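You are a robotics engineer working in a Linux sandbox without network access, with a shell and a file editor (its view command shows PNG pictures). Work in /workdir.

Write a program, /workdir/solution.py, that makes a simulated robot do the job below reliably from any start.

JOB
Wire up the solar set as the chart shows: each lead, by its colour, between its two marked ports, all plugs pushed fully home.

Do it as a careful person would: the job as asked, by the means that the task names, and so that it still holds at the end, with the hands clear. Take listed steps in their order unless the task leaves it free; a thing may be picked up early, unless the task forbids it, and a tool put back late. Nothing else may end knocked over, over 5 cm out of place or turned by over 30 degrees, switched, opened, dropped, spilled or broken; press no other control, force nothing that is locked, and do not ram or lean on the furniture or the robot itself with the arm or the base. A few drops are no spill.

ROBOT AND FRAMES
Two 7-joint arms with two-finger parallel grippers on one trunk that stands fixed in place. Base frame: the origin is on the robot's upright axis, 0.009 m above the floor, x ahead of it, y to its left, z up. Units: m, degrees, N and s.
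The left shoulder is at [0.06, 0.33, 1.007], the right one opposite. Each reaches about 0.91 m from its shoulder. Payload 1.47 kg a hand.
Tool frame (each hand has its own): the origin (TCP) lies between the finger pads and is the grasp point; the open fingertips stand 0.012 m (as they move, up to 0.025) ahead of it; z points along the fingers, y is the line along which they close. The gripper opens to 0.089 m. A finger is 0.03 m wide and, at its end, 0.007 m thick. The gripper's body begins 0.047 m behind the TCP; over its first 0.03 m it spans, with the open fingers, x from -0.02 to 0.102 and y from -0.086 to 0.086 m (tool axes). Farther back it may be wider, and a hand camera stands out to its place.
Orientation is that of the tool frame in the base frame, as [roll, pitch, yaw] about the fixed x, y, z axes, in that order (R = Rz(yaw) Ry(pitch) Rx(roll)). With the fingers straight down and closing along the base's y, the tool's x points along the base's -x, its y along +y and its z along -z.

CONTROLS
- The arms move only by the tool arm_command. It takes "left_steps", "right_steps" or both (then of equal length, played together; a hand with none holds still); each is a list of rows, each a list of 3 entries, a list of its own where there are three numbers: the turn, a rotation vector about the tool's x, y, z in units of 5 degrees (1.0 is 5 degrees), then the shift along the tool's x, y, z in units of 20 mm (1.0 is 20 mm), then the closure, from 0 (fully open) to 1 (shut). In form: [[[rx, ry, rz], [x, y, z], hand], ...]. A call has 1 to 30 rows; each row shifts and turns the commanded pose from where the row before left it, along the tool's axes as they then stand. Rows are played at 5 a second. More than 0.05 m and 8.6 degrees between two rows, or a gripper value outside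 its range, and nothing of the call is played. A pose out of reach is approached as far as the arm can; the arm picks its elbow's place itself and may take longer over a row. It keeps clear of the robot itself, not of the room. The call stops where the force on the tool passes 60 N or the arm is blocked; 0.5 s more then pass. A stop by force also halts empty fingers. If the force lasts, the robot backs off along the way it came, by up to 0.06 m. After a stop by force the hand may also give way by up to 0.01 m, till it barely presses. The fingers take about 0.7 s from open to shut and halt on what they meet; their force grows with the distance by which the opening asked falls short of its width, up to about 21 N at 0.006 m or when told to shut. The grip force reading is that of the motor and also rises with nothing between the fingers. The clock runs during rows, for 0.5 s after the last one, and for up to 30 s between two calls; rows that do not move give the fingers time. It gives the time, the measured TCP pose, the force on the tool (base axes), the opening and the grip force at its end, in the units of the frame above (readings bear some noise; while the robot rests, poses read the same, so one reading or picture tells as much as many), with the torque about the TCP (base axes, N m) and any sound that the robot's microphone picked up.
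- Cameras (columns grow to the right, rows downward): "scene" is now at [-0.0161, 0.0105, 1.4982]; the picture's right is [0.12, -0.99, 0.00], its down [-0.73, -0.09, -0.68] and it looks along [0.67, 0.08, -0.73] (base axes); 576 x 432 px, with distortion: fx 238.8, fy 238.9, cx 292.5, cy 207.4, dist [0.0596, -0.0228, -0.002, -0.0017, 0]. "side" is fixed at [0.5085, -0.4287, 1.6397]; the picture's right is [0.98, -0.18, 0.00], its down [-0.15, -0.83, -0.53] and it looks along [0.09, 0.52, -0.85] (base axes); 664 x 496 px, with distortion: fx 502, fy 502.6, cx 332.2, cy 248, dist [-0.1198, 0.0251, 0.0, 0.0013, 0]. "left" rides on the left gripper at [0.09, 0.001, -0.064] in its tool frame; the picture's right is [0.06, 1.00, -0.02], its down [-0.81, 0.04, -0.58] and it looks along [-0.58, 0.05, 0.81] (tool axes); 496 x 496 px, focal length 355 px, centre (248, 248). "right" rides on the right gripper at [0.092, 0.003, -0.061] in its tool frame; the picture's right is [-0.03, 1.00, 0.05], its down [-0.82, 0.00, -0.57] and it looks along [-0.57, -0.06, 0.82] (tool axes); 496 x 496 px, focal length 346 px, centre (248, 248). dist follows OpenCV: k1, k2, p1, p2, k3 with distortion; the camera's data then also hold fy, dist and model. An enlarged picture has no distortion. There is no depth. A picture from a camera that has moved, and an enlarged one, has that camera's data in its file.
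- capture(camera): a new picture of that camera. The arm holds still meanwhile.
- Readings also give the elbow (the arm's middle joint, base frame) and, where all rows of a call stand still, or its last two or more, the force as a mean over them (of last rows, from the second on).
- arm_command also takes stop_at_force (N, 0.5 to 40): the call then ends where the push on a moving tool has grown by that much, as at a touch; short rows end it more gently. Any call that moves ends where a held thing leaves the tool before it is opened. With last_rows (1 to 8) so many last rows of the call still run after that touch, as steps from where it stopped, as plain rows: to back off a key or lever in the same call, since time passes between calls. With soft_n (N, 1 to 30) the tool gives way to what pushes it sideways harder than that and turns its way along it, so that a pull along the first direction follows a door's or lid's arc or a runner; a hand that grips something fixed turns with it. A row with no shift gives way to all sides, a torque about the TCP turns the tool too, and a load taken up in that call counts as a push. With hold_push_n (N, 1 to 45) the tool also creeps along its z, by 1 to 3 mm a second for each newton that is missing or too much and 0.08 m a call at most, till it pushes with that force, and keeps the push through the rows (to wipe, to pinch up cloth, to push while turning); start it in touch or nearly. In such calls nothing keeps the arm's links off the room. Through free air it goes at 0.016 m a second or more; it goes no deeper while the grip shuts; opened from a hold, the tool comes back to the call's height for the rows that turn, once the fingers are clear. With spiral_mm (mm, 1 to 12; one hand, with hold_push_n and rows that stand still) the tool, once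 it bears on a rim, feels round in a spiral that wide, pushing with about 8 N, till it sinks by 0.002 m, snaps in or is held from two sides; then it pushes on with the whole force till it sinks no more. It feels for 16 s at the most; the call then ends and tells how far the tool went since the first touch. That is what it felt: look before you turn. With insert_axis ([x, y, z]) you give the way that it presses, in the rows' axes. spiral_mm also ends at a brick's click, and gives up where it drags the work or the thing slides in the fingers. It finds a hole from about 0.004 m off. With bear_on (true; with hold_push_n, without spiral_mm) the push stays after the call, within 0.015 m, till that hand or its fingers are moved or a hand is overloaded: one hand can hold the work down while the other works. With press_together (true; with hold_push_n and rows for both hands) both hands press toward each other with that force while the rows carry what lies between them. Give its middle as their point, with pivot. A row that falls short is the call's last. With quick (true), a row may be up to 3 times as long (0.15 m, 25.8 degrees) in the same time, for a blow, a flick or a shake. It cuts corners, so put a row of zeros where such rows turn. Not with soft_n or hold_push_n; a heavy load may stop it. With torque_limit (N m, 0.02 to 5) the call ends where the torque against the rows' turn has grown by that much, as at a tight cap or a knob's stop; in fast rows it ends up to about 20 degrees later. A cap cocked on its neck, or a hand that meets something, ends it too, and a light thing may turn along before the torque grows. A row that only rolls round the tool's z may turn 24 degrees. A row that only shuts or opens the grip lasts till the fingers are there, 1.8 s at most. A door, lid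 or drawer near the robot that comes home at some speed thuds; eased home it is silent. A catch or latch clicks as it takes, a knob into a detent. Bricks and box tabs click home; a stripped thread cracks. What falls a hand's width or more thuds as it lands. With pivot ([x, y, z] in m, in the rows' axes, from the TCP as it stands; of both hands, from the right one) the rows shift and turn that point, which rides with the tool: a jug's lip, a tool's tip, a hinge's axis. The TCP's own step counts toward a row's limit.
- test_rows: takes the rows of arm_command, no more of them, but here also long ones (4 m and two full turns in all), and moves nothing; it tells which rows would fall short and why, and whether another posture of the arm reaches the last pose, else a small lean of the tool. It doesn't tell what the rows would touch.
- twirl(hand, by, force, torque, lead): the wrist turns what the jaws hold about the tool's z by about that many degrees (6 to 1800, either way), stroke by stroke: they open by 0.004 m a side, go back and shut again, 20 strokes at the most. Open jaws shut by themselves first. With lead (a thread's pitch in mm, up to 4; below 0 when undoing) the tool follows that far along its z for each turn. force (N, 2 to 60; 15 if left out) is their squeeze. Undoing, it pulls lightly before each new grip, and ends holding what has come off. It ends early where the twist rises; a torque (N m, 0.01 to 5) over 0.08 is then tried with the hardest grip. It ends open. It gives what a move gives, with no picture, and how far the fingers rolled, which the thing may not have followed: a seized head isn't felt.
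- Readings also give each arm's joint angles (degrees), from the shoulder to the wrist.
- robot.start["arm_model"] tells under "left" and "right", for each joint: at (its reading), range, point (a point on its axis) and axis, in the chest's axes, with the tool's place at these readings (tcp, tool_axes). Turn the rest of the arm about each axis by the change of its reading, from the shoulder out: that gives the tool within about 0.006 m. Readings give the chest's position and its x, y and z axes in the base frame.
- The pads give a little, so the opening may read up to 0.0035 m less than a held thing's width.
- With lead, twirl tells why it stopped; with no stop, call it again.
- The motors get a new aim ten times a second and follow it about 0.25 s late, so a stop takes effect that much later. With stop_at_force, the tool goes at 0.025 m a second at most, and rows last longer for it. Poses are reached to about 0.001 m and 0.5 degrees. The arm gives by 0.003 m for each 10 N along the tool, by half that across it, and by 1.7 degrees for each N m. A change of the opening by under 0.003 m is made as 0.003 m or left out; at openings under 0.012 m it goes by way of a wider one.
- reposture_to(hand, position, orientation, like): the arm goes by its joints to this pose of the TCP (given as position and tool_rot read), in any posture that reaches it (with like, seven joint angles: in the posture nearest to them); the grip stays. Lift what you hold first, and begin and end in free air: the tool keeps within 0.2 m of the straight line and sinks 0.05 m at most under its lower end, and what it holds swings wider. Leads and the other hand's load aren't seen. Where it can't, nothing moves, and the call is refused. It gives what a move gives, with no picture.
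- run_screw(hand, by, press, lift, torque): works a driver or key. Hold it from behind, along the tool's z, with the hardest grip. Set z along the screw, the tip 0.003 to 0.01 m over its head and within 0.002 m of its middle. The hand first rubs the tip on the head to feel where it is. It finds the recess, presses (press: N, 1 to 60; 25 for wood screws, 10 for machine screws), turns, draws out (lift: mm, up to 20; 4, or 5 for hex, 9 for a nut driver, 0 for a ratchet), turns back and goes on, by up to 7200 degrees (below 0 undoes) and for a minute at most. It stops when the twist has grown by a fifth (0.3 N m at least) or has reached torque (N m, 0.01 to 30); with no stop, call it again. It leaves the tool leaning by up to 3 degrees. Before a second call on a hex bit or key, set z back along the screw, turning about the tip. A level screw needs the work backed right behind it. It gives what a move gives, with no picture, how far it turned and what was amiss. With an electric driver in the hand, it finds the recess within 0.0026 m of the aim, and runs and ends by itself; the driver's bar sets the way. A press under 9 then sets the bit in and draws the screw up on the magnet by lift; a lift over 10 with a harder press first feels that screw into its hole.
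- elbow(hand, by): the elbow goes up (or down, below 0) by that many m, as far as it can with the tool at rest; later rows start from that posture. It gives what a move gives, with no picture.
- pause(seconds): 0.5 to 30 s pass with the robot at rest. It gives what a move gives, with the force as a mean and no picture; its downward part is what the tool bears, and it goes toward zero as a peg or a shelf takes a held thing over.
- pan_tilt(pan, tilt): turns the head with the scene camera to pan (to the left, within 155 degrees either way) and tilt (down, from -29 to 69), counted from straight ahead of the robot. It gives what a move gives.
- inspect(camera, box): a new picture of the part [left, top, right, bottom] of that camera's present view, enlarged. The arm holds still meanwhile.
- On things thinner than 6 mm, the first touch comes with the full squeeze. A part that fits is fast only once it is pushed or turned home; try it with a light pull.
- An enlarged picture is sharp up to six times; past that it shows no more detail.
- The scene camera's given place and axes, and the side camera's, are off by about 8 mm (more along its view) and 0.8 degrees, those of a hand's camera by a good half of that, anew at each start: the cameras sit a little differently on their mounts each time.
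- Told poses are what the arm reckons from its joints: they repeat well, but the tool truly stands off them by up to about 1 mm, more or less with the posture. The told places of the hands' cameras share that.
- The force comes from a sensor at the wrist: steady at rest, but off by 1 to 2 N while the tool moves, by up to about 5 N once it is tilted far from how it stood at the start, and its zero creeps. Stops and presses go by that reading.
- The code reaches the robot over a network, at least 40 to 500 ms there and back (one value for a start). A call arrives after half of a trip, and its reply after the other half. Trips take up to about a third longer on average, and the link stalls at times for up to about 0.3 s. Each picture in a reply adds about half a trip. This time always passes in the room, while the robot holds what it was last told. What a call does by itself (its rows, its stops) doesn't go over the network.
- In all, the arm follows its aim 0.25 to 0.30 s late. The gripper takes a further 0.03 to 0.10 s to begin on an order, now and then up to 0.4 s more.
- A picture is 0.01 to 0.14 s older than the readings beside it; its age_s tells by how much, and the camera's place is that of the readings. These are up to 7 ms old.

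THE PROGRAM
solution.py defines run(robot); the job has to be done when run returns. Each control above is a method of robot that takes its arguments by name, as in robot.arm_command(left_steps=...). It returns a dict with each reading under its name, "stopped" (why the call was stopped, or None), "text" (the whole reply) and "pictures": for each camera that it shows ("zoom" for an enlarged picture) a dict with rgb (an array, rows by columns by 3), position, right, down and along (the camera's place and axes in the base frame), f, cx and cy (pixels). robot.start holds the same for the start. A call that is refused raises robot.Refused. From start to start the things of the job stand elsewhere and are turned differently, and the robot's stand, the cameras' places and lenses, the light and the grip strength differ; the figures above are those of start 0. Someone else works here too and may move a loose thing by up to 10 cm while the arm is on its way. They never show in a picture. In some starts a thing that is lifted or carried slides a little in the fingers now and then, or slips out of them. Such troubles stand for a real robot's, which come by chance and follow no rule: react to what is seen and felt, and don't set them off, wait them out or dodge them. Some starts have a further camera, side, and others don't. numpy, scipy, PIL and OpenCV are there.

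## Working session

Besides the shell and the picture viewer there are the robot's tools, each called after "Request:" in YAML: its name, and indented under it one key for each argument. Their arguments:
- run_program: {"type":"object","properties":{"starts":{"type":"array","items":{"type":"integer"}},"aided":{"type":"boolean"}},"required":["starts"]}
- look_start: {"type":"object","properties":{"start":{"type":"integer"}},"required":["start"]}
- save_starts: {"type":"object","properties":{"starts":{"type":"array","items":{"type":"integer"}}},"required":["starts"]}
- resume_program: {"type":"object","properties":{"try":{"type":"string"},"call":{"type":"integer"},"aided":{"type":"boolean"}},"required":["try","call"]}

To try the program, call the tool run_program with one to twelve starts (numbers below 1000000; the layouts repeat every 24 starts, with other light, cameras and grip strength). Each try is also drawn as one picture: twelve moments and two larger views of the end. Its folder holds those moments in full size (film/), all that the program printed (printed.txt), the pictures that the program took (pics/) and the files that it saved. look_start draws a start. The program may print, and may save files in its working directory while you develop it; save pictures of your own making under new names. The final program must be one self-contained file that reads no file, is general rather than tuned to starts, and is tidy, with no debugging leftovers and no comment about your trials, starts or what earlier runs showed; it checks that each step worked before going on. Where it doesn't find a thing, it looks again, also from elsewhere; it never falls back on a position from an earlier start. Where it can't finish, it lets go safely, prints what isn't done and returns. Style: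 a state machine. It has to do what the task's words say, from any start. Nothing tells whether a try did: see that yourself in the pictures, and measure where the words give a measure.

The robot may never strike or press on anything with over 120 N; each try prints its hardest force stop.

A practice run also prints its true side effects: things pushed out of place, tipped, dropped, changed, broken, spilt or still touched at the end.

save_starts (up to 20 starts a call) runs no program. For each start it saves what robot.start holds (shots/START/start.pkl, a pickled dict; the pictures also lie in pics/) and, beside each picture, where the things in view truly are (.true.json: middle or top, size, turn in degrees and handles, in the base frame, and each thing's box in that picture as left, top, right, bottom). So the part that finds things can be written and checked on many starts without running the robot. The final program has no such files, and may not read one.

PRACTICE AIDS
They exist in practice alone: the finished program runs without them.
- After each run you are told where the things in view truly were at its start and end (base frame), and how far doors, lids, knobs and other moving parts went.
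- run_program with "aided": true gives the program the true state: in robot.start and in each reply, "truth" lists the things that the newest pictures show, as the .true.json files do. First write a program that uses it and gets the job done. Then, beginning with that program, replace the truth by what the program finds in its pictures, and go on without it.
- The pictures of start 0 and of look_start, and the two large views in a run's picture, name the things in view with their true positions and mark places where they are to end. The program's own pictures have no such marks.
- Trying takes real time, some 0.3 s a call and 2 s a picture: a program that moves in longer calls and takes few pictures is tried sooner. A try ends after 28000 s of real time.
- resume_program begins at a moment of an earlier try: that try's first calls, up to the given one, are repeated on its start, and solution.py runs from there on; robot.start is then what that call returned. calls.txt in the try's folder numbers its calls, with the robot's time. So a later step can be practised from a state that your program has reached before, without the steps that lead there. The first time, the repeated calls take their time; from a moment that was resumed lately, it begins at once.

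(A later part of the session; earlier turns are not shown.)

```bash
cd /workdir; cat src/40_*.py src/50_*.py
```

```text
# ---------------------------------------------------------------- finding the leads

HUES = {'red': (-45, 24), 'yellow': (24, 85), 'green': (85, 182), 'blue': (182, 275)}
BODY_LENGTH = 26 * MM
CORD_STEP = 5 * MM      # between the points of a traced cord
# Usual width and height of the body, and length of the metal tip, of each kind of plug.
PLUG_SIZES = {'round': (12.5 * MM, 11.5 * MM, 8.7 * MM), 'usb_a': (16.3 * MM, 9.0 * MM, 8.5 * MM),
              'usb_c': (13.2 * MM, 9.0 * MM, 6.5 * MM)}


@dataclass(eq=False)
class Plug:
    colour: str
    middle: np.ndarray      # of its body
    heading: float          # in which its tip points
    score: float
    width: float
    length: float = BODY_LENGTH

    @property
    def kind(self):
        if self.colour != 'black':
            return 'round'
        return 'usb_a' if self.width > 14.2 * MM else 'usb_c'

    def point(self, along, left=0.0):
        return (self.middle + np.multiply.outer(along, ahead(self.heading))
                + np.multiply.outer(left, leftward(self.heading)))


def lead_layers(image, ground, step):
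    """For each colour of lead, how surely (0 to 1) each pixel shows it against the ground."""
    hue, saturation = hue_and_saturation(image, ground)
    brightness = ((image + 2) / (ground + 2)).max(-1)
    vivid = np.clip((saturation - 0.2) / 0.2, 0, 1) * np.clip((saturation * brightness - 0.1) / 0.08, 0, 1)
    layers = {colour: vivid * ((hue - low) % 360 < high - low) for colour, (low, high) in HUES.items()}
    shaded = grown(opened(vivid > 0.8, MM / step), 3.5 * MM / step)     # by the other leads
    core = opened((brightness < 0.4 + 0.12 * step / MM) & (vivid < 0.5) & ~shaded, MM / step)
    layers['black'] = np.clip((0.68 - brightness) / 0.16, 0, 1) * (1 - vivid) * grown(core, 4 * MM / step)
    return {colour: layer.astype(np.float32) for colour, layer in layers.items()}


def grid(alongs, lefts):
    return np.array(list(itertools.product(alongs, lefts))) * MM


def falling_edge(profile, places):
    """Where a profile falls most steeply."""
    fall = -np.gradient(profile)
    near = (np.abs(places - places[fall.argmax()]) < 1.0 * MM) & (fall >= 0.5 * fall.max())
    return float(np.average(places[near], weights=fall[near])) if fall.max() > 0 else float(places.mean())


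def shoulder_shift(view, colour, shoulder, heading):
    """By how much the body of a plug between the fingers ends ahead of where it is thought to."""
    sheet = Sheet(shoulder + UP * 2 * MM, ahead(heading), leftward(heading), 24 * MM, 6 * MM, 0.15 * MM)
    strip = ndimage.gaussian_filter1d(sheet.draw([view])[0].mean(0), 2, axis=0) + 5
    if colour == 'black':
        profile = -np.log(strip.mean(-1))
    else:
        tint = np.log(strip) - np.log(strip).mean(-1, keepdims=True)
        profile = tint @ np.cos(np.radians(np.mean(HUES[colour]) - np.array([0, 120, 240])))
    return falling_edge(profile, (sheet.points[0] - shoulder) @ ahead(heading))


class TopView:
    """The table redrawn from above at the height of the plugs' middles, with the leads marked."""

    def __init__(self, sheet, views, bare):
        self.sheet, self.eye = sheet, views[0].origin
        image, seen = sheet.draw(views)
        self.image = cv2.GaussianBlur(image, (0, 0), 0.7)
        self.visible = seen & bare
        self.layers = {colour: layer * self.visible
                       for colour, layer in lead_layers(self.image, self.ground(), sheet.step).items()}
        self.leads = np.max(list(self.layers.values()), 0)

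    def ground(self):
        """The colour that each pixel would have without the leads."""
        usual = np.median(self.image[self.visible] if self.visible.any() else self.image[0], 0)
        skip = max(int(3 * MM / self.sheet.step), 1)
        coarse = np.where(self.visible[..., None], self.image, usual)[::skip, ::skip]
        coarse = cv2.copyMakeBorder(np.uint8(coarse), 12, 12, 12, 12, cv2.BORDER_REFLECT)
        return cv2.resize(cv2.medianBlur(coarse, 23)[12:-12, 12:-12].astype(np.float32), self.sheet.shape[::-1])

    def smear(self, point, direction, height):
        """How much wider a thing of this height looks in that direction, seen at a slant."""
        sight = point - self.eye
        return 0.7 * height * np.abs(direction @ sight / sight[2])

    def plugs(self, colour):
        """The loose plugs of one colour, the surest first."""
        layer, step = self.layers[colour], self.sheet.step
        solid = cv2.GaussianBlur(layer, (0, 0), 4.5 * MM / step)
        found = [self.plug_at(colour, self.sheet.point(col, row))
                 for _, col, row in peaks(solid, int(12 * MM / step), 0.55, 12)]
        plugs = []
        for plug in sorted(found, key=lambda plug: -plug.score):
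            if plug.score > 0.62 and all(level_distance(plug.middle, other.middle) > 0.012 for other in plugs):
                plugs.append(self.sharpened(plug))
        return plugs

    def plug_at(self, colour, point):
        """The best fit near a point of a plug's outline: a body, bare around, with a boot behind."""
        plug = Plug(colour, point, 0.0, 0.0, 0.0)
        spare = 1.5 if colour == 'black' else 0
        for turns, shifts in ((np.arange(0, 360, 15), grid(range(-8, 9, 2), (-2, 0, 2))),
                              (np.arange(-12, 13, 3), grid((-1, 0, 1), (-1, 0, 1)))):
            middle, heading, plug.score = plug.middle, plug.heading, -9
            for angle in heading + turns:
                frame = np.array([ahead(angle), leftward(angle)])
                long, wide = self.smear(point, frame, 10) / 2
                parts = [(1.0, grid(np.linspace(-10 - long, 10 + long, 6), (-4 - wide, 0, 4 + wide))),
                         (-0.5, grid(range(-10, 11, 4), (-9 - wide - spare, 9 + wide + spare))),
                         (-0.4, grid((16.5 + long, 19 + long, 24 + long), (-4, 0, 4))),
                         (-0.2, grid((-17 - long, -21 - long), (-6.5 - wide, 6.5 + wide))),
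                         (0.35, grid((-16 - long, -19 - long, -22, -25, -28), (0,)))]
                middles = middle + shifts @ frame
                scores = sum(weight * self.sheet.read(self.layers[colour], middles[:, None] + spots @ frame).mean(1)
                             for weight, spots in parts) - 0.35
                if scores.max() > plug.score:
                    plug.middle, plug.heading, plug.score = middles[scores.argmax()], wrap(angle), float(scores.max())
        return plug

    def ink(self, colour):
        return -np.log(self.image.mean(-1) + 5) if colour == 'black' else self.layers[colour]

    def body_end(self, plug, way, least, most):
        """How far ahead of (way 1) or behind (way -1) the plug's middle its body ends."""
        along, ink = np.arange(least, most, 0.2 * MM), self.ink(plug.colour)
        return falling_edge(sum(self.sheet.read(ink, plug.point(way * along, left * MM))
                                for left in (-4.8, -4, 4, 4.8)), along)

    def covers(self, colour, point, heading):
        """The share of a small patch about a point that shows this colour."""
        patch = point + grid(range(-6, 7, 2), range(-4, 5, 2)) @ [ahead(heading), leftward(heading)]
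        return float(self.sheet.read(self.layers[colour], patch).mean())

    def sharpened(self, plug):
        """The plug with its pose and size taken from the four edges of its body."""
        ink = self.ink(plug.colour)
        across = np.arange(4, 13.5, 0.2) * MM
        stations = np.arange(-9, 10, 3) * MM
        sides = np.array([[side * falling_edge(self.sheet.read(ink, plug.point(station, side * across)), across)
                           for side in (1, -1)] for station in stations])
        centres = sides.mean(1)
        slope = np.median([(centres[j] - centres[i]) / (stations[j] - stations[i])
                           for i, j in itertools.combinations(range(len(stations)), 2) if j > i + 1])
        plug.middle = plug.point(0.0, np.median(centres - slope * stations))
        plug.heading += float(np.clip(np.degrees(slope), -10, 10))
        plug.width = np.median(sides[:, 0] - sides[:, 1]) - self.smear(plug.middle, leftward(plug.heading), 9 * MM)
        rear = self.body_end(plug, -1, 9 * MM, (21 if plug.colour == 'black' else 17.5) * MM)
        front = self.body_end(plug, 1, 22.5 * MM - rear, 31 * MM - rear)
        plug.middle = plug.point((front - rear) / 2)
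        plug.length = float(np.clip(front + rear - self.smear(plug.middle, ahead(plug.heading), 9 * MM), 0.024, 0.030))
        return plug

    def cord(self, colour, start=None):
        """Points along one lead from end to end; it begins near `start` if that is given."""
        parts, count = ndimage.label(opened(self.layers[colour] > 0.5, MM / self.sheet.step))
        in_the_open = opened(self.visible, 0.02 / self.sheet.step)      # not just a shadow between two devices
        areas = ndimage.sum(in_the_open, parts, range(count + 1)) * self.sheet.step ** 2
        points = self.sheet.points[(parts > 0) & (areas[parts] > 50 * MM ** 2)]
        if len(points) < 50:
            return np.zeros((0, 3))
        cells = np.unique(np.round(points / 0.008), axis=0, return_inverse=True)[1].ravel()
        points = np.stack([np.bincount(cells, column) / np.bincount(cells) for column in points.T], 1)
        gaps = np.linalg.norm(points[:, None] - points, axis=-1)
        pieces = csgraph.connected_components(gaps < 0.15, directed=False)[1]
        keep = pieces == np.bincount(pieces).argmax()
        points, gaps = points[keep], gaps[keep][:, keep]
        ways, steps = csgraph.dijkstra(gaps * (1 + gaps / 0.04), directed=False, return_predecessors=True)
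        first = ways.max(1).argmax() if start is None else np.linalg.norm(points - start, axis=1).argmin()
        path = [ways[first].argmax()]
        while path[-1] != first:
            path.append(steps[first, path[-1]])
        line = points[path[::-1]]
        run = np.append(0, np.cumsum(np.linalg.norm(np.diff(line, axis=0), axis=1)))
        even = np.stack([np.interp(np.arange(0, run[-1], CORD_STEP), run, column) for column in line.T], 1)
        return ndimage.gaussian_filter1d(even, 1.2, axis=0, mode='nearest')

# ---------------------------------------------------------------- the bench and its survey

TILT = 45.0                 # of the fingers, when a plug is held for plugging in
PORT_RISE = 39 * MM         # of the ports over the table, until the table has been touched
DEVICE_HEIGHTS = {'SOLAR PANEL': 0.08, 'CHARGE CONTROLLER': 0.11, 'HOUSE BATTERY': 0.115,
                  'WEATHER RADIO': 0.19, 'CAMP LANTERN': 0.19, 'CABIN FAN': 0.19}

# Heading against the row, tilt, roll, distance, and the port's place in the picture.
CALIBRATION_LOOKS = [(0, 45, 0, 0.22, -24, -26), (-35, 45, 0, 0.20, -24, -26), (-30, 62, 15, 0.22, 20, -24),
                     (0, 62, 0, 0.25, 0, 2), (0, 62, 0, 0.22, 0, -27), (30, 62, -15, 0.22, -20, -24),
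                     (35, 45, 0, 0.20, 24, -26), (0, 45, 0, 0.22, 24, -26), (0, 36, 0, 0.24, 0, -29)]
PORT_LOOKS = [(0, 45, 0, 0.20, 24, -27), (0, 45, 0, 0.20, -24, -27), (0, 55, 0, 0.21, 0, -27),
              (20, 55, 0, 0.24, -20, -24), (-20, 55, 0, 0.24, 20, -24)]


class Bench:
    """The robot at the table: knows the ports, and moves the arms about in the free air."""

    def __init__(self, robot):
        self.robot = robot
        self.head = Camera(robot, 'scene')
        self.gaze = list(robot.start['head pan, tilt'])
        self.arms = [Arm(robot, 'left'), Arm(robot, 'right')]
        self.sightings = {arm: [] for arm in self.arms}
        self.ports = []
        self.middle = self.head.whole.on_plane(self.head.whole.centre, UP * WORK_HEIGHT)
        self.heading = heading_of(self.middle)
        self.table = WORK_HEIGHT - PORT_RISE
        self.table_edges = None     # right, left and front
        self.obstacles = None
        self.touches = []           # heights at which the fingers have met the table

    def spot(self, left, out, up=0.0):
        """The point that far left of the row's middle, out from the faces and over the table."""
        return at_height(self.middle + leftward(self.heading) * left - ahead(self.heading) * out, self.table + up)

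    def left_of(self, points):
        return (points - self.middle) @ leftward(self.heading)

    def out_of(self, points):
        return (self.middle - points) @ ahead(self.heading)

    def in_row_measures(self, points):
        return np.stack([self.left_of(points), self.out_of(points), points[..., 2] - self.table], -1)

    def boxes(self):
        """Lowest and highest (left, out, up) of each device and of each plug that is in its port."""
        boxes = []
        for device, height in DEVICE_HEIGHTS.items():
            lefts, outs, _ = self.in_row_measures(np.array([p.point for p in self.ports if p.device == device])).T
            boxes.append([(lefts.min() - 0.036, -0.1, 0), (lefts.max() + 0.036, outs.mean(), height)])
            if device == 'SOLAR PANEL':
                boxes.append([(lefts.min() - 0.085, -0.15, 0), (lefts.max() + 0.085, -0.03, 0.21)])
        for port in self.ports:
            if port.filled:
                boxes.append(self.in_row_measures(port.point) + [(-0.008, 0, -0.006), (0.008, 0.034, 0.006)])
        return np.array(boxes)

    def clearance(self, position, axes, opening):
        """The gap between a hand in this pose and the devices, their plugs and the chart behind them."""
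        points = self.in_row_measures(position + hand_outline(opening) @ axes.T)[:, None]
        low, high = self.obstacles.transpose(1, 0, 2)
        beyond = np.maximum(low - points, points - high)
        gaps = np.linalg.norm(np.maximum(beyond, 0), axis=-1) + np.minimum(beyond.max(-1), 0)
        return float(min(gaps.min(), points[..., 1].min() + 0.14))

    def table_margin(self, points):
        """How far points lie inside the table's edges."""
        right, left, front = self.table_edges
        lefts = self.left_of(points)
        return np.minimum(np.minimum(lefts - right, left - lefts), front - self.out_of(points))

    def top_view(self, views, middle, width, depth, step):
        sheet = Sheet(middle, -leftward(self.heading), -ahead(self.heading), width, depth, step)
        eye, blind = views[0].origin, np.zeros(sheet.shape, np.uint8)
        for low, high in self.obstacles[self.obstacles[:, 1, 2] > middle[2] - self.table + 0.02]:
            high[2] = min(high[2], eye[2] - self.table - 0.02)
            corners = np.array([self.spot(*corner) for corner in itertools.product(*zip(low, high + MM))])
            shadow = eye + (corners - eye) * (middle[2] - eye[2]) / (corners[:, 2:] - eye[2])
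            cv2.fillConvexPoly(blind, cv2.convexHull(np.int32(sheet.cell(shadow))), 1)
        return TopView(sheet, views, (blind == 0) & (self.table_margin(sheet.points) > 0))

    def survey(self):
        """The whole table in front of the devices, as the head sees it with the arms out of the way."""
        for arm in self.arms:
            self.park(arm)
        self.head.capture()
        views = [self.head.enlarge_about(self.spot(left, 0.1), 0.17) for left in (0.39, 0.13, -0.13, -0.39)]
        self.table_edges = self.table_edges or self.find_table_edges(views)
        return self.top_view(views, self.spot(0, 0.09, 5 * MM), 1.1, 0.28, MM)

    def find_table_edges(self, views):
        """Where the table's even shade ends to the right, to the left and in front."""
        sheet = Sheet(self.spot(0, 0.16), leftward(self.heading), -ahead(self.heading), 1.16, 0.28, 2 * MM)
        light = np.log(cv2.medianBlur(np.uint8(sheet.draw(views)[0].mean(-1)), 15) + 5.0)
        lefts, outs = self.left_of(sheet.points[0]), self.out_of(sheet.points[:, 0])
        along_row, outward = np.median(light[outs < 0.15], 0), np.median(light[:, np.abs(lefts) < 0.35], 1)

        def edge(profile, places, beyond):
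            steps = places[(np.abs(np.gradient(profile)) > 0.035) & (places > beyond)]
            return min(steps, default=places.max()) - 4 * MM

        return -edge(along_row, -lefts, 0.41), edge(along_row, lefts, 0.41), edge(outward, outs, 0.12)

    def look_down(self, arm, point, axes):
        """A close view from above of the table around a point, with the hand in about these axes."""
        out = ahead(self.heading) * min(self.out_of(point) - 0.03, 0)
        for height in (0.23, 0.27, 0.31, 0.35):
            stand = at_height(point + out, self.table + height) - axes @ arm.camera.mount_origin
            if self.clearance(stand, axes, FULL_OPENING) > 0.012:
                break
        if not self.fly(arm, stand, axes):
            raise Setback(f'the {arm.name} hand cannot get over the lead')
        return self.top_view([arm.camera.enlarge_about(point, 0.07)], point + UP * MM, 0.12, 0.12, 0.35 * MM)

    def parking_poses(self, arm, targets):
        """High poses for an idle arm; first those that leave the head's view of the targets free."""
        eye = self.head.whole.origin
        sights = np.array([unit(target - eye) for target in targets])
        poses = []
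        for swing in (20, 10, 35, 0, 50):
            position = at_height(arm.kinematics.shoulder + ahead(arm.side * swing) * 0.41, 1.27)
            axes = tool_axes(arm.side * swing, 30)
            angles = arm.kinematics.elbow_up_angles(position, axes)
            if angles is not None:
                joints = np.vstack([arm.kinematics.forward(np.radians(angles))[2][[0, 2, 5, 6]], position])
                links = np.vstack([np.linspace(a, b, 5)[1:] for a, b in zip(joints, joints[1:])]) - eye
                gap = np.sqrt(np.min(np.sum(links ** 2, 1)[:, None] - (links @ sights.T) ** 2))
                poses.append((min(gap, 0.11), position, axes))
        return [pose[1:] for pose in sorted(poses, key=lambda pose: -pose[0])]

    def rise(self, arm):
        """Takes the hand up and away from the devices."""
        if arm.aim[2] < self.table + 0.24:
            back = ahead(self.heading) * np.clip(0.09 - self.out_of(arm.aim), 0, 0.06)
            low = at_height(arm.aim - back / 3, max(arm.aim[2], self.table + 0.09))
            arm.follow([(low, arm.aim_axes), (at_height(arm.aim - back, self.table + 0.25), arm.aim_axes)])

    def park(self, arm, targets=None):
        if arm.parked and targets is None:
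            return
        self.rise(arm)
        usual = [self.spot(left, out) for left in (-0.47, 0, 0.52) for out in (0, 0.2)]
        poses = self.parking_poses(arm, targets or usual)
        if not any(arm.reposture(*pose) for pose in poses):
            arm.follow([(at_height(arm.aim, max(arm.aim[2], 1.1)), arm.aim_axes), poses[0]])
            arm.reposture(*poses[0])
        arm.parked = targets is None

    def way_to(self, arm, position, axes):
        """Poses that lead an open hand to a pose, high enough to pass the devices."""
        for lift in (None, 0.14, 0.2, 0.26):
            way = [(position, axes)]
            if lift:
                height = max(arm.aim[2], position[2], self.table + lift)
                way = [(at_height(arm.aim, height), arm.aim_axes), (at_height(position, height), axes)] + way
            gaps = [self.clearance(*pose, FULL_OPENING) for pose in arm.rows(way, 0.03, 10)[1]]
            if min(gaps) >= min(0.015, gaps[0], gaps[-1]):
                break
        return way

    def fly(self, arm, position, axes):
        """Takes an empty hand to a pose over the table, with the other arm out of the way."""
        if arm.kinematics.spare_reach(position, axes) < 3 * MM:
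            return False
        for other in self.arms:
            if other is not arm:
                self.park(other)
        arm.closure = 0.0
        above = at_height(position, max(position[2], self.table + 0.29))
        if arm.aim[2] > self.table + 0.4:
            arm.reposture(above, axes)
        if not arm.can_follow(self.way_to(arm, position, axes)):
            self.rise(arm)
            if not (arm.reposture(above, axes) and arm.can_follow(self.way_to(arm, position, axes))):
                return False
        return arm.follow(self.way_to(arm, position, axes)) and np.linalg.norm(arm.position - position) < 6 * MM

    def turn_head(self, pan, tilt):
        self.robot.pan_tilt(pan=float(pan), tilt=float(tilt))

    def find_ports(self):
        for pan, tilt, sight in ((0, 0, None), (0, 5, -0.4), (0, -5, 0.4), (30, 0, None), (-30, 0, None)):
            if pan or tilt:
                self.turn_head(self.gaze[0] + pan, self.gaze[1] + tilt)
            for arm in self.arms:
                self.park(arm, sight and [self.spot(sight, 0)])
            for middle, heading in guess_rows(self.head.capture()) + [(self.middle, self.heading)]:
                views = [self.head.enlarge_about(middle + leftward(heading) * left, 0.16)
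                         for left in (0.36, 0.12, -0.12, -0.36)]
                try:
                    self.ports = name_ports(views, middle, heading)
                except Setback as setback:  # DBG
                    DBG.log(setback)  # DBG
                    continue  # DBG
                except Setback:
                    continue
                self.middle, self.heading = fit_row([port.point for port in self.ports])
                self.obstacles = self.boxes()
                return
        raise Setback('the ports were not found')

    def read_chart(self):
        for radius, up in ((0.3, 0.26), (0.25, 0.26), (0.36, 0.3), (0.28, 0.2)):
            for arm in self.arms:
                if radius != 0.3 or arm.side * self.heading > 20:
                    self.park(arm, [self.spot(left, -0.33, 0.4) for left in (-0.25, -0.1, 0.1, 0.25)])
            self.head.capture()
            try:
                return read_chart(self.head.enlarge_about(self.spot(0, -0.25, up), radius), self.ports)
            except Setback as setback:  # DBG
                DBG.log(setback)  # DBG
            except Setback:
                continue
        raise Setback('the chart could not be read')

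    def look_at_port(self, arm, port, look, doubt):
        """Adds a sighting of the port by this hand's camera; tells whether that worked."""
        turn, tilt, roll, distance, right, down = look
        guess = port.as_seen_by.get(arm, port.point)
        toward = np.clip(wrap(heading_of(guess - arm.kinematics.shoulder) - self.heading), -45, 45)
        for give in (0, 0.3, 0.6):
            axes = tool_axes(self.heading + turn + give * (toward - turn), tilt, roll)
            stand = arm.camera.stand_for(guess, axes, distance + give * 0.1, right, down)
            if arm.kinematics.spare_reach(stand, axes) > 0.015:
                break
        if not self.fly(arm, stand, axes):
            return False
        view = arm.camera.enlarge_about(guess, 1.3 * doubt + 0.012)
        pixel = sight_port(view, port, guess, self.heading, doubt)
        if pixel is None: DBG.log('not sighted', port, look)  # DBG
        if pixel is not None:
            self.sightings[arm].append((port, view, pixel))
        return pixel is not None

    def calibrate(self, arm, port):
        """Finds how this hand's camera truly sits, from looks at one port out of many poses."""
        sightings = self.sightings[arm] = []
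        arm.camera.fix = np.zeros(6)
        for look in ((0, 55, 0, 0.3, 14, -20), (0, 55, 0, 0.3, -14, -20), (20, 55, 0, 0.34, 0, -20),
                     (-20, 55, 0, 0.34, 0, -20)):
            if len(sightings) < 2:
                self.look_at_port(arm, port, look, 0.045)
        if len(sightings) < 2:
            raise Setback(f'the {arm.name} hand did not see the port {port}')
        port.as_seen_by[arm] = meeting_point([view.ray(pixel) for _, view, pixel in sightings])
        if np.linalg.norm(port.as_seen_by[arm] - port.point) > 0.08:
            del port.as_seen_by[arm]
            raise Setback(f'the {arm.name} hand mistook the port {port}')
        self.update_row()
        for look in CALIBRATION_LOOKS:
            self.look_at_port(arm, port, look, 0.012)
        if len(sightings) < 6:
            raise Setback(f'the {arm.name} hand got too few looks at the port {port}')
        self.adjust(arm)

    def measure(self, arm, port):
        """Measures a port with the hand that is to plug into it."""
        if len(self.sightings[arm]) < 6:
            by_reach = sorted((p for p in self.ports if not p.filled),
                              key=lambda p: abs(level_distance(p.point, arm.kinematics.shoulder) - 0.7))
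            self.calibrate(arm, by_reach[port.attempts % len(by_reach)])
        known = len(self.sightings[arm])
        for look in PORT_LOOKS:
            if self.looks_at(arm, port) < 2:
                self.look_at_port(arm, port, look, 0.014)
        if len(self.sightings[arm]) > known:
            self.adjust(arm)
        if self.looks_at(arm, port) < 2:
            raise Setback(f'the port {port} could not be measured')

    def looks_at(self, arm, port):
        return sum(seen is port for seen, _, _ in self.sightings[arm])

    def adjust(self, arm):
        sightings = self.sightings[arm]
        fix, places, misses = adjust_camera(sightings)
        while misses.max() > 2 * MM:
            DBG.log('drop sighting', misses * 1000)  # DBG
            del sightings[misses.argmax()]
            fix, places, misses = adjust_camera(sightings)
        if len(sightings) < 6 or np.any(np.abs(fix) > 4 * HAND_CAMERA_DOUBT):
            sightings.clear()
            raise Setback(f'the looks of the {arm.name} hand do not agree')
        arm.camera.fix = fix
        for port, place in places.items():
            if self.looks_at(arm, port) >= 2:
                port.as_seen_by[arm] = place
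        DBG.log('adjust', arm.name, (arm.camera.fix * 1000).round(1), 'miss %.2f %.2f' % (misses.mean() * 1000, misses.max() * 1000), port.label, place)  # DBG
        self.update_row()

    def update_row(self):
        """Brings the head's camera, and the ports that only it has seen, in line with the hands."""
        measured = [port for port in self.ports if port.as_seen_by]
        for port in measured:
            port.point = np.mean(list(port.as_seen_by.values()), 0)
        likely_fix = np.array([8 * MM, 8 * MM, 14 * MM, 0.014, 0.014, 0.014])
        self.head.fix = least_squares(lambda fix: np.concatenate(
            [sight_miss(*port.sighting, port.point, fix) / MM for port in measured] + [fix / likely_fix]),
            np.zeros(6), x_scale=MM).x
        height = np.median([port.point[2] for port in measured])
        for port in self.ports:
            if not port.as_seen_by:
                view, pixel = port.sighting
                port.point = view.correct(self.head.fix).on_plane(pixel, UP * height)
        self.middle, self.heading = fit_row([port.point for port in self.ports])
        self.table = np.median(self.touches or [height - PORT_RISE])
        self.obstacles = self.boxes()
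```

```bash
cd /workdir; cat src/60_*.py src/70_*.py | head -c 29500
```

```text
# ---------------------------------------------------------------- planning grips

SHOULDER_LEAD = 24.5 * MM   # of a held plug's body ahead of the heel, so that the toe stays off the face
HEEL_GAP = 0.7 * MM         # between the heel and the table while the fingers shut


@dataclass(eq=False)
class Grip:
    arm: Arm
    position: np.ndarray    # of the TCP with the fingers on the table
    axes: np.ndarray
    opening: float
    cost: float


def lowest_point(axes, opening):
    """The height of the fingers' lowest corner against the TCP."""
    return float((hand_outline(opening) @ axes.T)[:, 2].min())


def crowding(view, point, heading, own_width, opening, span):
    """The share of the ground under the fingers, beside the thing between them, that leads cover."""
    across = np.arange(own_width / 2 + 2.5 * MM, opening / 2 + 9 * MM, MM) / MM
    spots = point + grid(np.arange(*span), np.append(across, -across)) @ [ahead(heading), leftward(heading)]
    return float(np.mean(view.sheet.read(view.leads, spots) > 0.7))


def socket_pose(bench, port, out=0.0, up=0.0):
    """About where the hand stands with a plug's body that far out from its port and over it."""
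    axes = tool_axes(bench.heading, TILT)
    return port.point - ahead(bench.heading) * (SHOULDER_LEAD + out) + UP * (up - 5 * MM) - axes @ HEEL, axes


def plug_pose(bench, plug, skew=0.0):
    """The hand's pose to take a plug from behind; the pads turn a plug that lies askew to them."""
    axes = tool_axes(plug.heading + skew, TILT)
    heel = plug.point(plug.length / 2 - SHOULDER_LEAD) + leftward(plug.heading) * -4 * MM * np.radians(skew)
    return at_height(heel, bench.table) - axes @ HEEL, axes


def plug_grip(bench, view, arm, plug, port):
    """The best grip with which this arm can take a plug straight to its port, or None."""
    if bench.table_margin(plug.middle) < 0.006:
        return None
    width = PLUG_SIZES[port.kind][0]
    seen_width = width + view.smear(plug.middle, leftward(plug.heading), 12 * MM)
    grips = []
    for skew, play in itertools.product((0, 10, -10, 20, -20, 30, -30), (11 * MM, 6.5 * MM)):
        position, axes = plug_pose(bench, plug, skew)
        opening = width + play + 0.25 * MM * abs(skew)
        comfort = min(arm.kinematics.comfort(position, axes), arm.kinematics.comfort(*socket_pose(bench, port)))
        crowd = crowding(view, plug.middle, plug.heading, seen_width, opening, (-20, 5))
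        if comfort > 5 * MM and crowd < 0.06 and bench.clearance(position, axes, opening) > 3 * MM:
            cost = abs(skew) / 20 + (play < 10 * MM) * 0.5 + crowd * 30 + max(0.08 - comfort, 0) * 25
            grips.append(Grip(arm, position, axes, opening, cost))
    return min(grips, key=lambda grip: grip.cost, default=None)


def cord_grip(bench, view, arms, point, heading, thickness):
    """The best grip on a lead where it passes a point in this heading, or None."""
    opening = thickness + 13 * MM
    crowd = crowding(view, point, heading, thickness + view.smear(point, leftward(heading), thickness) + 3 * MM,
                     opening, (-16, 17))
    grips = []
    for turn, tilt, roll in itertools.product((0, 180), (20, 0, 40), (0, 15, -15, 30, -30)):
        axes = tool_axes(heading + turn, tilt, roll)
        pinch = axes @ (HEEL + (TOE - HEEL) * (0.5 if tilt == 0 else 0.12))
        position = at_height(point - pinch, bench.table - lowest_point(axes, opening))
        if bench.clearance(position, axes, opening) > 3 * MM:
            for arm in arms:
                comfort = arm.kinematics.comfort(position, axes)
                awkward = abs(wrap(heading + turn - heading_of(point - arm.kinematics.shoulder)))
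                cost = (crowd * 30 + (roll / 20) ** 2 + abs(tilt - 20) / 60 + max(0.08 - comfort, 0) * 25
                        + max(awkward - 90, 0) / 60)
                if comfort > 0.01:
                    grips.append(Grip(arm, position, axes, opening, cost))
    return min(grips, key=lambda grip: grip.cost, default=None)


def trailed(line, shift):
    """Where the points of a limp cord end up when its last point is drawn along a shift."""
    line = line.copy()
    lengths = np.linalg.norm(np.diff(line, axis=0), axis=1)
    for _ in range(8):
        line[-1] += shift / 8
        for i in range(len(line) - 2, -1, -1):
            line[i] = line[i + 1] + unit(line[i] - line[i + 1]) * lengths[i]
    return line


def hindrance(line, plugs):
    """How much a cord along this line is in the way of the fingers that are to take these plugs."""
    cost = 0.0
    for plug in plugs:
        gaps = np.linalg.norm((line[:, None] - plug.point(np.array([0.005, -0.015, -0.04])))[..., :2], axis=-1).min(0)
        cost += np.max(np.clip(2 - gaps / 0.017, 0, 1) * (1, 1, 0.5))
    return float(cost)


def resting_cost(bench, view, plug, port):
    """How badly a place suits a plug that is to be taken from there to its port."""
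    pose, socket = plug_pose(bench, plug), socket_pose(bench, port)
    comfort = max(min(arm.kinematics.comfort(*pose), arm.kinematics.comfort(*socket) * 10) for arm in bench.arms)
    around = plug.middle + grid(range(-28, 25, 4), range(-24, 25, 3)) @ [ahead(plug.heading), leftward(plug.heading)]
    crowd = 0.0
    for colour in set(COLOURS) - {plug.colour}:
        hanging = any(other.filled and other.colour == colour for other in bench.ports)
        for rise in (0, 0.015, 0.03) if hanging else (0,):
            seen_at = around + (around - view.eye) * rise / (view.eye[2] - bench.table)
            crowd += view.sheet.read(view.layers[colour], seen_at).mean() * (0.5 if hanging else 1)
    return (max(0.018 - bench.clearance(*pose, 0.025), 0) * 150 + max(0.04 - comfort, 0) * 100
            + max(0.045 - bench.table_margin(plug.middle), 0) * 150 + crowd * 30)


def best_drag(bench, view, port, tail, rest, tether, others, chance):
    """Cost, shift and turn for the hand that holds the last point of a lead's tail, to bring its plug into the open.

    `rest` is the lead beyond the hold, `tether` the place where that is fast, if it is."""
    hold = tail[-1]
    links = tail[np.unique(np.linspace(0, len(tail) - 1, max(len(tail) // 6, 2)).astype(int))]
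    to_port = wrap(bench.heading - heading_of(links[0] - links[1]))
    following = np.clip(1 - np.arange(len(rest)) * CORD_STEP / 0.25, 0, 1)[:, None]
    hindrance_now = hindrance(np.vstack([tail, rest]), others)
    best = (np.inf, np.zeros(3), 0.0)
    for left, out in itertools.product(np.arange(-0.12, 0.121, 0.03), np.arange(0.055, 0.176, 0.02)):
        goal = at_height(bench.spot(bench.left_of(hold) + left, out), hold[2])
        shift = goal - hold
        if bench.table_margin(goal) < 0.015 or np.linalg.norm(shift) < 0.02:
            continue
        if tether is not None and level_distance(goal, tether) > max(0.85 * len(rest) * CORD_STEP,
                                                                     level_distance(hold, tether)):
            continue
        limp = trailed(links, shift)
        shoved = max(shift @ unit(rest[min(8, len(rest) - 1)] - tail[0]), 0)
        base = (np.linalg.norm(shift) * 6 + shoved * 8 + chance()
                + 1.5 * (hindrance(np.vstack([limp, rest + following * shift]), others) - hindrance_now))
        for turn in (0.0, float(np.clip(to_port, -35, 35))):
            stiff = goal + Rotation.from_euler('z', turn, degrees=True).apply(links - hold)
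            cost = base + abs(turn) / 200
            for line in (stiff, limp if len(tail) > 12 else links + shift):
                plug = Plug(port.colour, line[0] + unit(line[1] - line[0]) * BODY_LENGTH / 2,
                            heading_of(line[0] - line[1]), 1.0, PLUG_SIZES[port.kind][0])
                cost += resting_cost(bench, view, plug, port) / 2 + level_distance(plug.middle, port.point)
            best = min(best, (cost, shift, turn), key=lambda option: option[0])
    return best


# ---------------------------------------------------------------- the state machine

MOST_ATTEMPTS = 14          # for one port, pulling its lead into the open included
PUSH, HARD_PUSH = 28.0, 44.0    # N


@dataclass(eq=False)
class Errand:
    """The plug that is being dealt with."""
    port: Port
    grip: Grip
    plug: Plug = None
    tail: np.ndarray = None      # for a drag: the lead from its loose end to where it is to be held
    drag: tuple = None           # and the shift and turn that it is to get
    shoulder: np.ndarray = None  # of a held plug: the middle of its body's front, in tool axes

    @property
    def arm(self):
        return self.grip.arm


class Wiring:
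    """Each state is a method that does one step, checks it and returns the next state."""

    def __init__(self, robot):
        self.bench = Bench(robot)
        self.errand = None
        self.view = None
        self.loose = {}
        self.failures = []       # (port, arm, place of the plug) of each errand that went wrong
        self.final_checks = 0
        self.dice = np.random.default_rng(0)

    def run(self):
        state = self.find_ports
        while state:
            DBG.log('>>', state.__name__, self.errand and (str(self.errand.port), self.errand.arm.name) if state.__name__ in ('take_plug', 'drag_lead') else '')  # DBG
            try:
                state = state()
            except (Setback, self.bench.robot.Refused) as setback:
                DBG.log('SETBACK', setback)  # DBG
                print('Setback:', setback)
                state = self.recover if self.errand else self.finish if state != self.finish else None

    # ------------------------------------------------------------ looking and choosing

    def find_ports(self):
        self.bench.find_ports()
        return self.read_chart

    def read_chart(self):
        self.bench.read_chart()
        return self.measure_row

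    def measure_row(self):
        """Measures the outermost ports from close by, which also lines up the head's camera."""
        bench = self.bench
        by_place = sorted(bench.ports, key=lambda port: bench.left_of(port.point))
        for end in (by_place[:4], by_place[:-5:-1]):
            for port in end:
                try:
                    bench.measure(max(bench.arms, key=lambda arm: arm.kinematics.comfort(*socket_pose(bench, port))), port)
                    break
                except Setback as setback:
                    DBG.log('SETBACK', setback)  # DBG
                    print('Setback:', setback)
        if not any(port.as_seen_by for port in bench.ports):
            raise Setback('no port could be measured')
        return self.survey

    def survey(self):
        self.errand = None
        self.view = self.bench.survey()
        self.loose = {colour: self.view.plugs(colour)[:len(self.open_ports(colour))] for colour in COLOURS}
        DBG.survey(self)  # DBG
        return self.choose

    def open_ports(self, colour):
        return [port for port in self.bench.ports if port.colour == colour and not port.filled]

    def partner(self, port):
        return next(other for other in self.bench.ports if other.colour == port.colour and other is not port)

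    def lead_ends(self, colour):
        """For each open port of a lead: the port, its plug if that is seen, and the lead from that end on."""
        ports, plugs = self.open_ports(colour), self.loose[colour]
        if not ports:
            return []
        start = plugs[0].point(BODY_LENGTH / 2) if plugs else None
        if len(ports) == 1 and not plugs:
            return [(ports[0], None, self.view.cord(colour, self.partner(ports[0]).point)[::-1])]
        cord = self.view.cord(colour, start)
        if len(ports) == 1 or len(cord) == 0:
            return [(ports[0], plug, cord) for plug in plugs]
        ends = list(itertools.zip_longest(plugs, (cord, cord[::-1])))
        if len(plugs) == 2:
            ends[1] = (plugs[1], self.view.cord(colour, plugs[1].point(BODY_LENGTH / 2)))
        ports.sort(key=lambda port: self.bench.left_of(port.point))
        ends.sort(key=lambda end: self.bench.left_of(end[1][0]))
        return [(port, *end) for port, end in zip(ports, ends)]

    def choose(self):
        """Picks the plug that is easiest to plug in now; failing that, a lead to pull into the open."""
        bench = self.bench
        ends = [end for colour in COLOURS for end in self.lead_ends(colour) if end[0].attempts < MOST_ATTEMPTS]
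        errands = []
        for (port, plug, cord), arm in itertools.product(ends, bench.arms):
            grip = plug and self.failures_at(port, arm, plug.middle) < 2 and plug_grip(bench, self.view, arm, plug, port)
            if grip:
                grip.cost += self.order_cost(port, plug, cord) + 2 * self.failures_at(port, arm, plug.middle)
                errands.append(Errand(port, grip, plug))
        stuck = [end for end in ends if all(errand.port is not end[0] for errand in errands)]
        drags = [errand for end in stuck for errand in self.drag_errands(*end)]
        if not errands + drags:
            return self.check_all
        self.errand = min(errands + drags, key=lambda errand: errand.grip.cost + 0.5 * errand.port.attempts)
        DBG.log('choose', [(e.port.colour, e.port.label, e.arm.name[0], round(float(e.grip.cost), 1)) for e in errands], 'stuck', [(e[0].colour, e[0].label, bool(e[1])) for e in stuck])  # DBG
        self.errand.port.attempts += 1
        return self.measure_port if self.errand.tail is None else self.drag_lead

    def failures_at(self, port, arm, place):
        return sum(p is port and a is arm and level_distance(at, place) < 0.02 for p, a, at in self.failures)

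    def order_cost(self, port, plug, cord):
        """Higher for a move that shoves slack across the table or lays its lead over other loose plugs."""
        outward, partner = -ahead(self.bench.heading), self.partner(port)
        far_end = partner.point if partner.filled or len(cord) == 0 else cord[-1]
        bow = 0.17 if partner.filled else 0.11
        corners = [port.point, port.point + outward * bow, far_end + outward * bow * partner.filled, far_end]
        t = np.linspace(0, 1, 40)[:, None]
        curve = sum(corner * weight * t ** i * (1 - t) ** (3 - i) for i, (corner, weight) in enumerate(zip(corners, (1, 3, 3, 1))))
        slack = level_distance(plug.middle, far_end) - level_distance(port.point + outward * 0.07, far_end) - 0.05
        return 3.5 * hindrance(curve, self.other_plugs(port)) + (0 if partner.filled else 20 * max(slack, 0))

    def other_plugs(self, port):
        return [plug for colour in COLOURS if colour != port.colour for plug in self.loose[colour]]

    def drag_errands(self, port, plug, cord):
        """Ways to take hold of a lead near a plug that cannot be taken where it lies, and to move it."""
        holds = [(cord[:i + 1], heading_of(cord[i - 2] - cord[i + 2]), 5 * MM)
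                 for i in range(9 if plug else 4, min(len(cord) - 8, 40), 2)]
        if plug and len(cord) > 8:
            holds.append((plug.point(np.array([BODY_LENGTH / 2, -4 * MM])), plug.heading, PLUG_SIZES[port.kind][0]))
        errands, partner = [], self.partner(port)
        for tail, heading, thickness in holds:
            grip = self.bench.table_margin(tail[-1]) > 0.01 and cord_grip(
                self.bench, self.view, self.bench.arms, tail[-1], heading, thickness)
            if grip:
                grip.cost += 1.2 + len(tail) / 12 + 2 * self.failures_at(port, grip.arm, tail[-1])
                errands.append(Errand(port, grip, plug if len(tail) == 2 else None, tail))
        for errand in sorted(errands, key=lambda errand: errand.grip.cost)[:2]:
            cost, *errand.drag = best_drag(
                self.bench, self.view, port, errand.tail, cord[len(errand.tail) + 1:],
                partner.point if partner.filled else None, self.other_plugs(port),
                lambda: self.dice.random() * 0.15 * port.attempts)
            errand.grip.cost += cost
            if cost < np.inf:
                yield errand

    # ------------------------------------------------------------ handling a lead

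    def lower_onto(self, grip):
        """Brings the open fingers down until they feel the table; gives the table's height there."""
        arm, lowest = grip.arm, lowest_point(grip.axes, grip.opening)
        arm.set_opening(grip.opening)
        arm.follow([(at_height(grip.position, arm.aim[2]), grip.axes), (grip.position + UP * 0.022, grip.axes)], 0.025)
        arm.settle(grip.position + UP * 0.022, 0.7 * MM)
        if arm.move(arm.aim - UP * 0.016, stop_at_force=5):
            arm.move(arm.aim - UP * 0.012, stride=MM, stop_at_force=3)
        touch = arm.position[2] + lowest
        DBG.log('touch', (touch - self.bench.table) * 1000, touch, arm.force, bool(arm.stopped))  # DBG
        if not arm.stopped or touch - self.bench.table > (3 if len(self.bench.touches) > 1 else 4.5) * MM:
            raise Setback('the fingers did not come down on the table')
        arm.move(at_height(arm.aim, arm.position[2] + HEEL_GAP))
        return touch

    def drag_lead(self):
        """Takes hold of a lead near its plug and draws that into the open."""
        bench, errand, arm, port = self.bench, self.errand, self.errand.arm, self.errand.port
        hold = errand.tail[-1]
        view = bench.look_down(arm, hold, tool_axes(heading_of(errand.grip.axes[:, 0]), 32))
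        if errand.plug:
            plug = self.plug_near(view, errand.plug)
            point, heading, thickness = plug.point(-4 * MM), plug.heading, plug.width
        else:
            cord = view.cord(port.colour)
            if len(cord) < 6:
                raise Setback(f'the {port.colour} lead is no longer where it was seen')
            i = 2 + np.linalg.norm(cord[2:-2] - hold, axis=1).argmin()
            point, heading, thickness = cord[i], heading_of(cord[i - 2] - cord[i + 2]), 5 * MM
        grip = cord_grip(bench, view, [arm], point, heading, thickness)
        if not grip or level_distance(point, hold) > 0.025:
            raise Setback(f'there is no room to take hold of the {port.colour} lead')
        shift, turn = errand.drag
        swing = Rotation.from_euler('z', turn, degrees=True).as_matrix()
        goal, axes = point + shift + swing @ (grip.position - point) + UP * 3 * MM, swing @ grip.axes
        while bench.clearance(goal, axes, grip.opening) < 8 * MM:
            goal -= ahead(bench.heading) * 5 * MM
        way = [(grip.position + UP * 0.02, grip.axes), (goal + UP * 0.02, axes), (goal, axes)]
        DBG.log('drag', len(errand.tail), bench.in_row_measures(point), bench.in_row_measures(point + shift), turn, grip.axes[2])  # DBG
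        self.prepare_for(arm, [(grip.position, grip.axes)] + way)
        self.lower_onto(grip)
        closing = lowest_point(grip.axes, grip.opening) - lowest_point(grip.axes, thickness + 4 * MM)
        if closing < -MM:
            arm.set_opening(max(thickness + 4 * MM, 12.5 * MM))
            arm.move(arm.aim + UP * closing)
        arm.set_opening(0)
        DBG.log('drag width', arm.width)  # DBG
        if arm.width < 0.8 * MM:
            raise Setback(f'the fingers missed the {port.colour} lead')
        if not arm.follow(way[:-1], stop_at_force=7):
            raise Setback(f'the {port.colour} lead did not come along')
        arm.follow(way[-1:], stop_at_force=4)
        self.let_go(arm, grip.opening)
        return self.survey

    def prepare_for(self, arm, way):
        """Makes sure that the arm is in a posture from which it can follow a way."""
        if not arm.can_follow(way):
            self.bench.rise(arm)
            if not (arm.reposture(at_height(way[0][0], self.bench.table + 0.29), way[0][1]) and arm.can_follow(way)):
                raise Setback(f'the {arm.name} arm cannot follow the way')

    def plug_near(self, view, plug):
        near = [found for found in view.plugs(plug.colour) if level_distance(found.middle, plug.middle) < 0.03]
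        DBG.near(self, view, near)  # DBG
        if not near:
            raise Setback(f'the {plug.colour} plug is no longer where it was seen')
        return near[0]

    def let_go(self, arm, opening):
        arm.set_opening(opening)
        arm.follow([(arm.aim + (UP - arm.aim_axes[:, 2]) * 0.015, arm.aim_axes),
                    (arm.aim + UP * 0.06 - arm.aim_axes[:, 2] * 0.02, arm.aim_axes)], 0.015)

    # ------------------------------------------------------------ plugging in

    def measure_port(self):
        self.bench.measure(self.errand.arm, self.errand.port)
        return self.take_plug

    def carrying_way(self, grip, port):
        """From a grip up, out from the devices and over the other plugs to a stand before the port."""
        stand = socket_pose(self.bench, port, 0.04, 0.016)
        lifted = at_height(grip.position, stand[0][2])
        lifted -= ahead(self.bench.heading) * max(0.085 - self.bench.out_of(lifted), 0)
        return [(grip.position + UP * 0.015, grip.axes), (lifted, grip.axes), stand]

    def take_plug(self):
        bench, errand, arm = self.bench, self.errand, self.errand.arm
        view = bench.look_down(arm, errand.plug.middle, errand.grip.axes)
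        plug = errand.plug = self.plug_near(view, errand.plug)
        if plug.kind != errand.port.kind and not self.partner(errand.port).filled:
            errand.port = self.partner(errand.port)
            errand.port.attempts += 1
            return self.measure_port if errand.port.attempts < MOST_ATTEMPTS else self.survey
        grip = plug_grip(bench, view, arm, plug, errand.port)
        if not grip:
            self.failures.append((errand.port, arm, plug.middle))
            raise Setback(f'there is no room beside the {plug.colour} plug')
        errand.grip = grip
        self.prepare_for(arm, [(grip.position, grip.axes)] + self.carrying_way(grip, errand.port)
                         + [socket_pose(bench, errand.port, -4 * MM)])
        table = self.lower_onto(grip)
        arm.set_opening(0)
        width, height, _ = PLUG_SIZES[errand.port.kind]
        DBG.log('width', arm.width, plug.width, plug.length, plug.score, arm.force, grip.cost)  # DBG
        if abs(arm.width / width - 1) > 0.15:
            raise Setback(f'the fingers did not shut on the {plug.colour} plug alone')
        bench.touches.append(table)
        bench.update_row()
        heel = arm.position + arm.axes @ HEEL
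        shoulder = at_height(heel + ahead(heading_of(arm.axes[:, 2])) * SHOULDER_LEAD, table + height / 2)
        errand.shoulder = arm.axes.T @ (shoulder - arm.position)
        DBG.inhand(self, 'shut')  # DBG
        self.check_hold()
        return self.carry_plug

    def check_hold(self):
        """Looks how far the plug sticks out of the fingers; it has to stand clear of their toes."""
        errand, arm = self.errand, self.errand.arm
        heading, shoulder = heading_of(arm.axes[:, 2]), arm.position + arm.axes @ errand.shoulder
        shift = shoulder_shift(arm.camera.enlarge_about(shoulder, 0.025), errand.port.colour, shoulder, heading)
        errand.shoulder = errand.shoulder + arm.axes.T @ ahead(heading) * shift
        lead = (arm.axes @ (errand.shoulder - HEEL)) @ ahead(heading)
        DBG.log('hold', shift * 1000, lead * 1000, arm.width)  # DBG
        if abs(arm.width / PLUG_SIZES[errand.port.kind][0] - 1) > 0.15 or not -4 * MM < lead - SHOULDER_LEAD < 5 * MM:
            raise Setback(f'the {errand.port.colour} plug does not sit well in the fingers')

    def carry_plug(self):
        errand, arm = self.errand, self.errand.arm
        if not arm.follow(self.carrying_way(errand.grip, errand.port), stop_at_force=8):
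            raise Setback(f'the {errand.port.colour} plug did not come along')
        DBG.inhand(self, 'carried')  # DBG
        self.check_hold()
        return self.push_plug

    def push_plug(self):
        bench, errand, arm, port = self.bench, self.errand, self.errand.arm, self.errand.port
        inward, axes, tip = ahead(bench.heading), tool_axes(bench.heading, TILT), PLUG_SIZES[port.kind][2]
        before = port.as_seen_by[arm] - axes @ errand.shoulder - inward * (tip + 3 * MM)
        arm.move(before - inward * 4 * MM + UP * 0.016, axes, stride=0.008)
        arm.heard.clear()
        for rise in (0, 5 * MM, -5 * MM):
            arm.move(before + UP * rise, axes, stride=0.005)
            arm.settle(before + UP * rise)
            arm.move(arm.aim + inward * 0.016, stride=MM, stop_at_force=4)
            DBG.log('poke', (port.as_seen_by[arm] - arm.position - arm.axes @ errand.shoulder) @ inward * 1000)  # DBG
            arm.push(inward, PUSH, 6)
            gap = (port.as_seen_by[arm] - arm.position - arm.axes @ errand.shoulder) @ inward
            DBG.log('pushed', gap * 1000, turn_between(axes, arm.axes).round(1), arm.heard)  # DBG
            if arm.heard_snap() or gap < tip - 4 * MM:
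                port.plug_length = errand.plug.length
                self.let_go(arm, arm.width + 0.01)
                DBG.inhand(self, 'left')  # DBG
                return self.check_plug
            arm.move(arm.aim - inward * 6 * MM, stride=2 * MM)
        raise Setback(f'the {port.colour} plug did not go into {port}')

    def check_plug(self):
        self.make_fast(self.errand.arm, self.errand.port, self.errand.arm.heard_snap())
        if not self.errand.port.filled:
            raise Setback(f'the {self.errand.port.colour} plug did not stay in {self.errand.port}')
        return self.survey

    def plug_gap(self, arm, port):
        """How far the plug in a port stands off its face, seen from above; None if none is in it."""
        bench, point = self.bench, port.as_seen_by.get(arm, port.point)
        plug = Plug(port.colour, point - ahead(bench.heading) * port.plug_length, bench.heading, 1.0, 0.0)
        view = bench.look_down(arm, plug.middle, tool_axes(bench.heading, TILT))
        DBG.near(self, view, [])  # DBG
        if view.covers(port.colour, plug.point(8 * MM), bench.heading) < 0.5:
            return None
        return view.body_end(plug, -1, -3 * MM, 8 * MM)

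    def make_fast(self, arm, port, snapped):
        """Sees to it that the plug in a port is fully home, pressing it from behind if need be."""
        for presses in range(4):
            gap = self.plug_gap(arm, port)
            DBG.log('gap', port, gap and gap * 1000, snapped)  # DBG
            port.filled = gap is not None
            port.home = port.filled and gap < 2 * MM and (snapped or presses > 0)
            self.bench.update_row()
            if port.home or not port.filled or presses == 3:
                break
            self.press_from_behind(arm, port, gap)

    def press_from_behind(self, arm, port, gap):
        """Shuts the toes of the fingers on the plug's boot and pushes its body with them."""
        inward, axes = ahead(self.bench.heading), tool_axes(self.bench.heading, TILT)
        toe = port.as_seen_by.get(arm, port.point) - inward * (port.plug_length + gap + 2.5 * MM)
        position = toe - axes @ TOE
        arm.set_opening(0.02)
        arm.follow([(at_height(position, arm.aim[2]), axes), (position + UP * 0.035, axes)], 0.02)
        if arm.move(position, stop_at_force=5):
            arm.settle(position)
            arm.set_opening(0)
            DBG.log('boot', arm.width, arm.force)  # DBG
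            arm.move(arm.aim + inward * 0.012, stride=MM, stop_at_force=5)
            arm.push(inward, HARD_PUSH, 1)
            DBG.log('pressed', (arm.position + arm.axes @ TOE - toe) * 1000, turn_between(axes, arm.axes).round(1), arm.heard)  # DBG
        self.let_go(arm, 0.02)

    def check_all(self):
        """Looks at every plug once more, since pulling on the other leads may have drawn it out."""
        bench = self.bench
        self.final_checks += 1
        plugged = [port for port in bench.ports if port.filled]
        for port in sorted(plugged, key=lambda port: bench.left_of(port.point)):
            arm = max(port.as_seen_by, key=lambda arm: arm.kinematics.comfort(*socket_pose(bench, port)))
            try:
                self.make_fast(arm, port, port.home)
            except Setback as setback:
                DBG.log('SETBACK', setback)  # DBG
                print('Setback:', setback)
        return self.finish if all(port.filled for port in plugged) or self.final_checks > 3 else self.survey

    def recover(self):
        """Lays down whatever the hand holds and takes it away."""
        errand, arm, bench = self.errand, self.errand.arm, self.bench
        self.errand = None
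        self.failures.append((errand.port, arm, errand.plug.middle if errand.tail is None else errand.tail[-1]))
        if arm.closure == 1:
            if arm.width > MM and arm.aim[2] > errand.grip.position[2] + 0.005:
                back = arm.aim - ahead(bench.heading) * max(0.09 - bench.out_of(arm.aim), 0)
                low = bench.table - lowest_point(arm.aim_axes, arm.width + 0.012) + 2 * MM
                arm.move(back, stop_at_force=15)
                arm.move(at_height(arm.aim, low), stop_at_force=5)
            self.let_go(arm, arm.width + 0.012)
        return self.survey

    def finish(self):
        for port in self.bench.ports:
            if not port.home:
                print(f'Not done: the {port.colour} lead is not home in {port}.')
        for arm in self.bench.arms:
            self.bench.park(arm)
        DBG.end(self)  # DBG


def run(robot):
    Wiring(robot).run()
```

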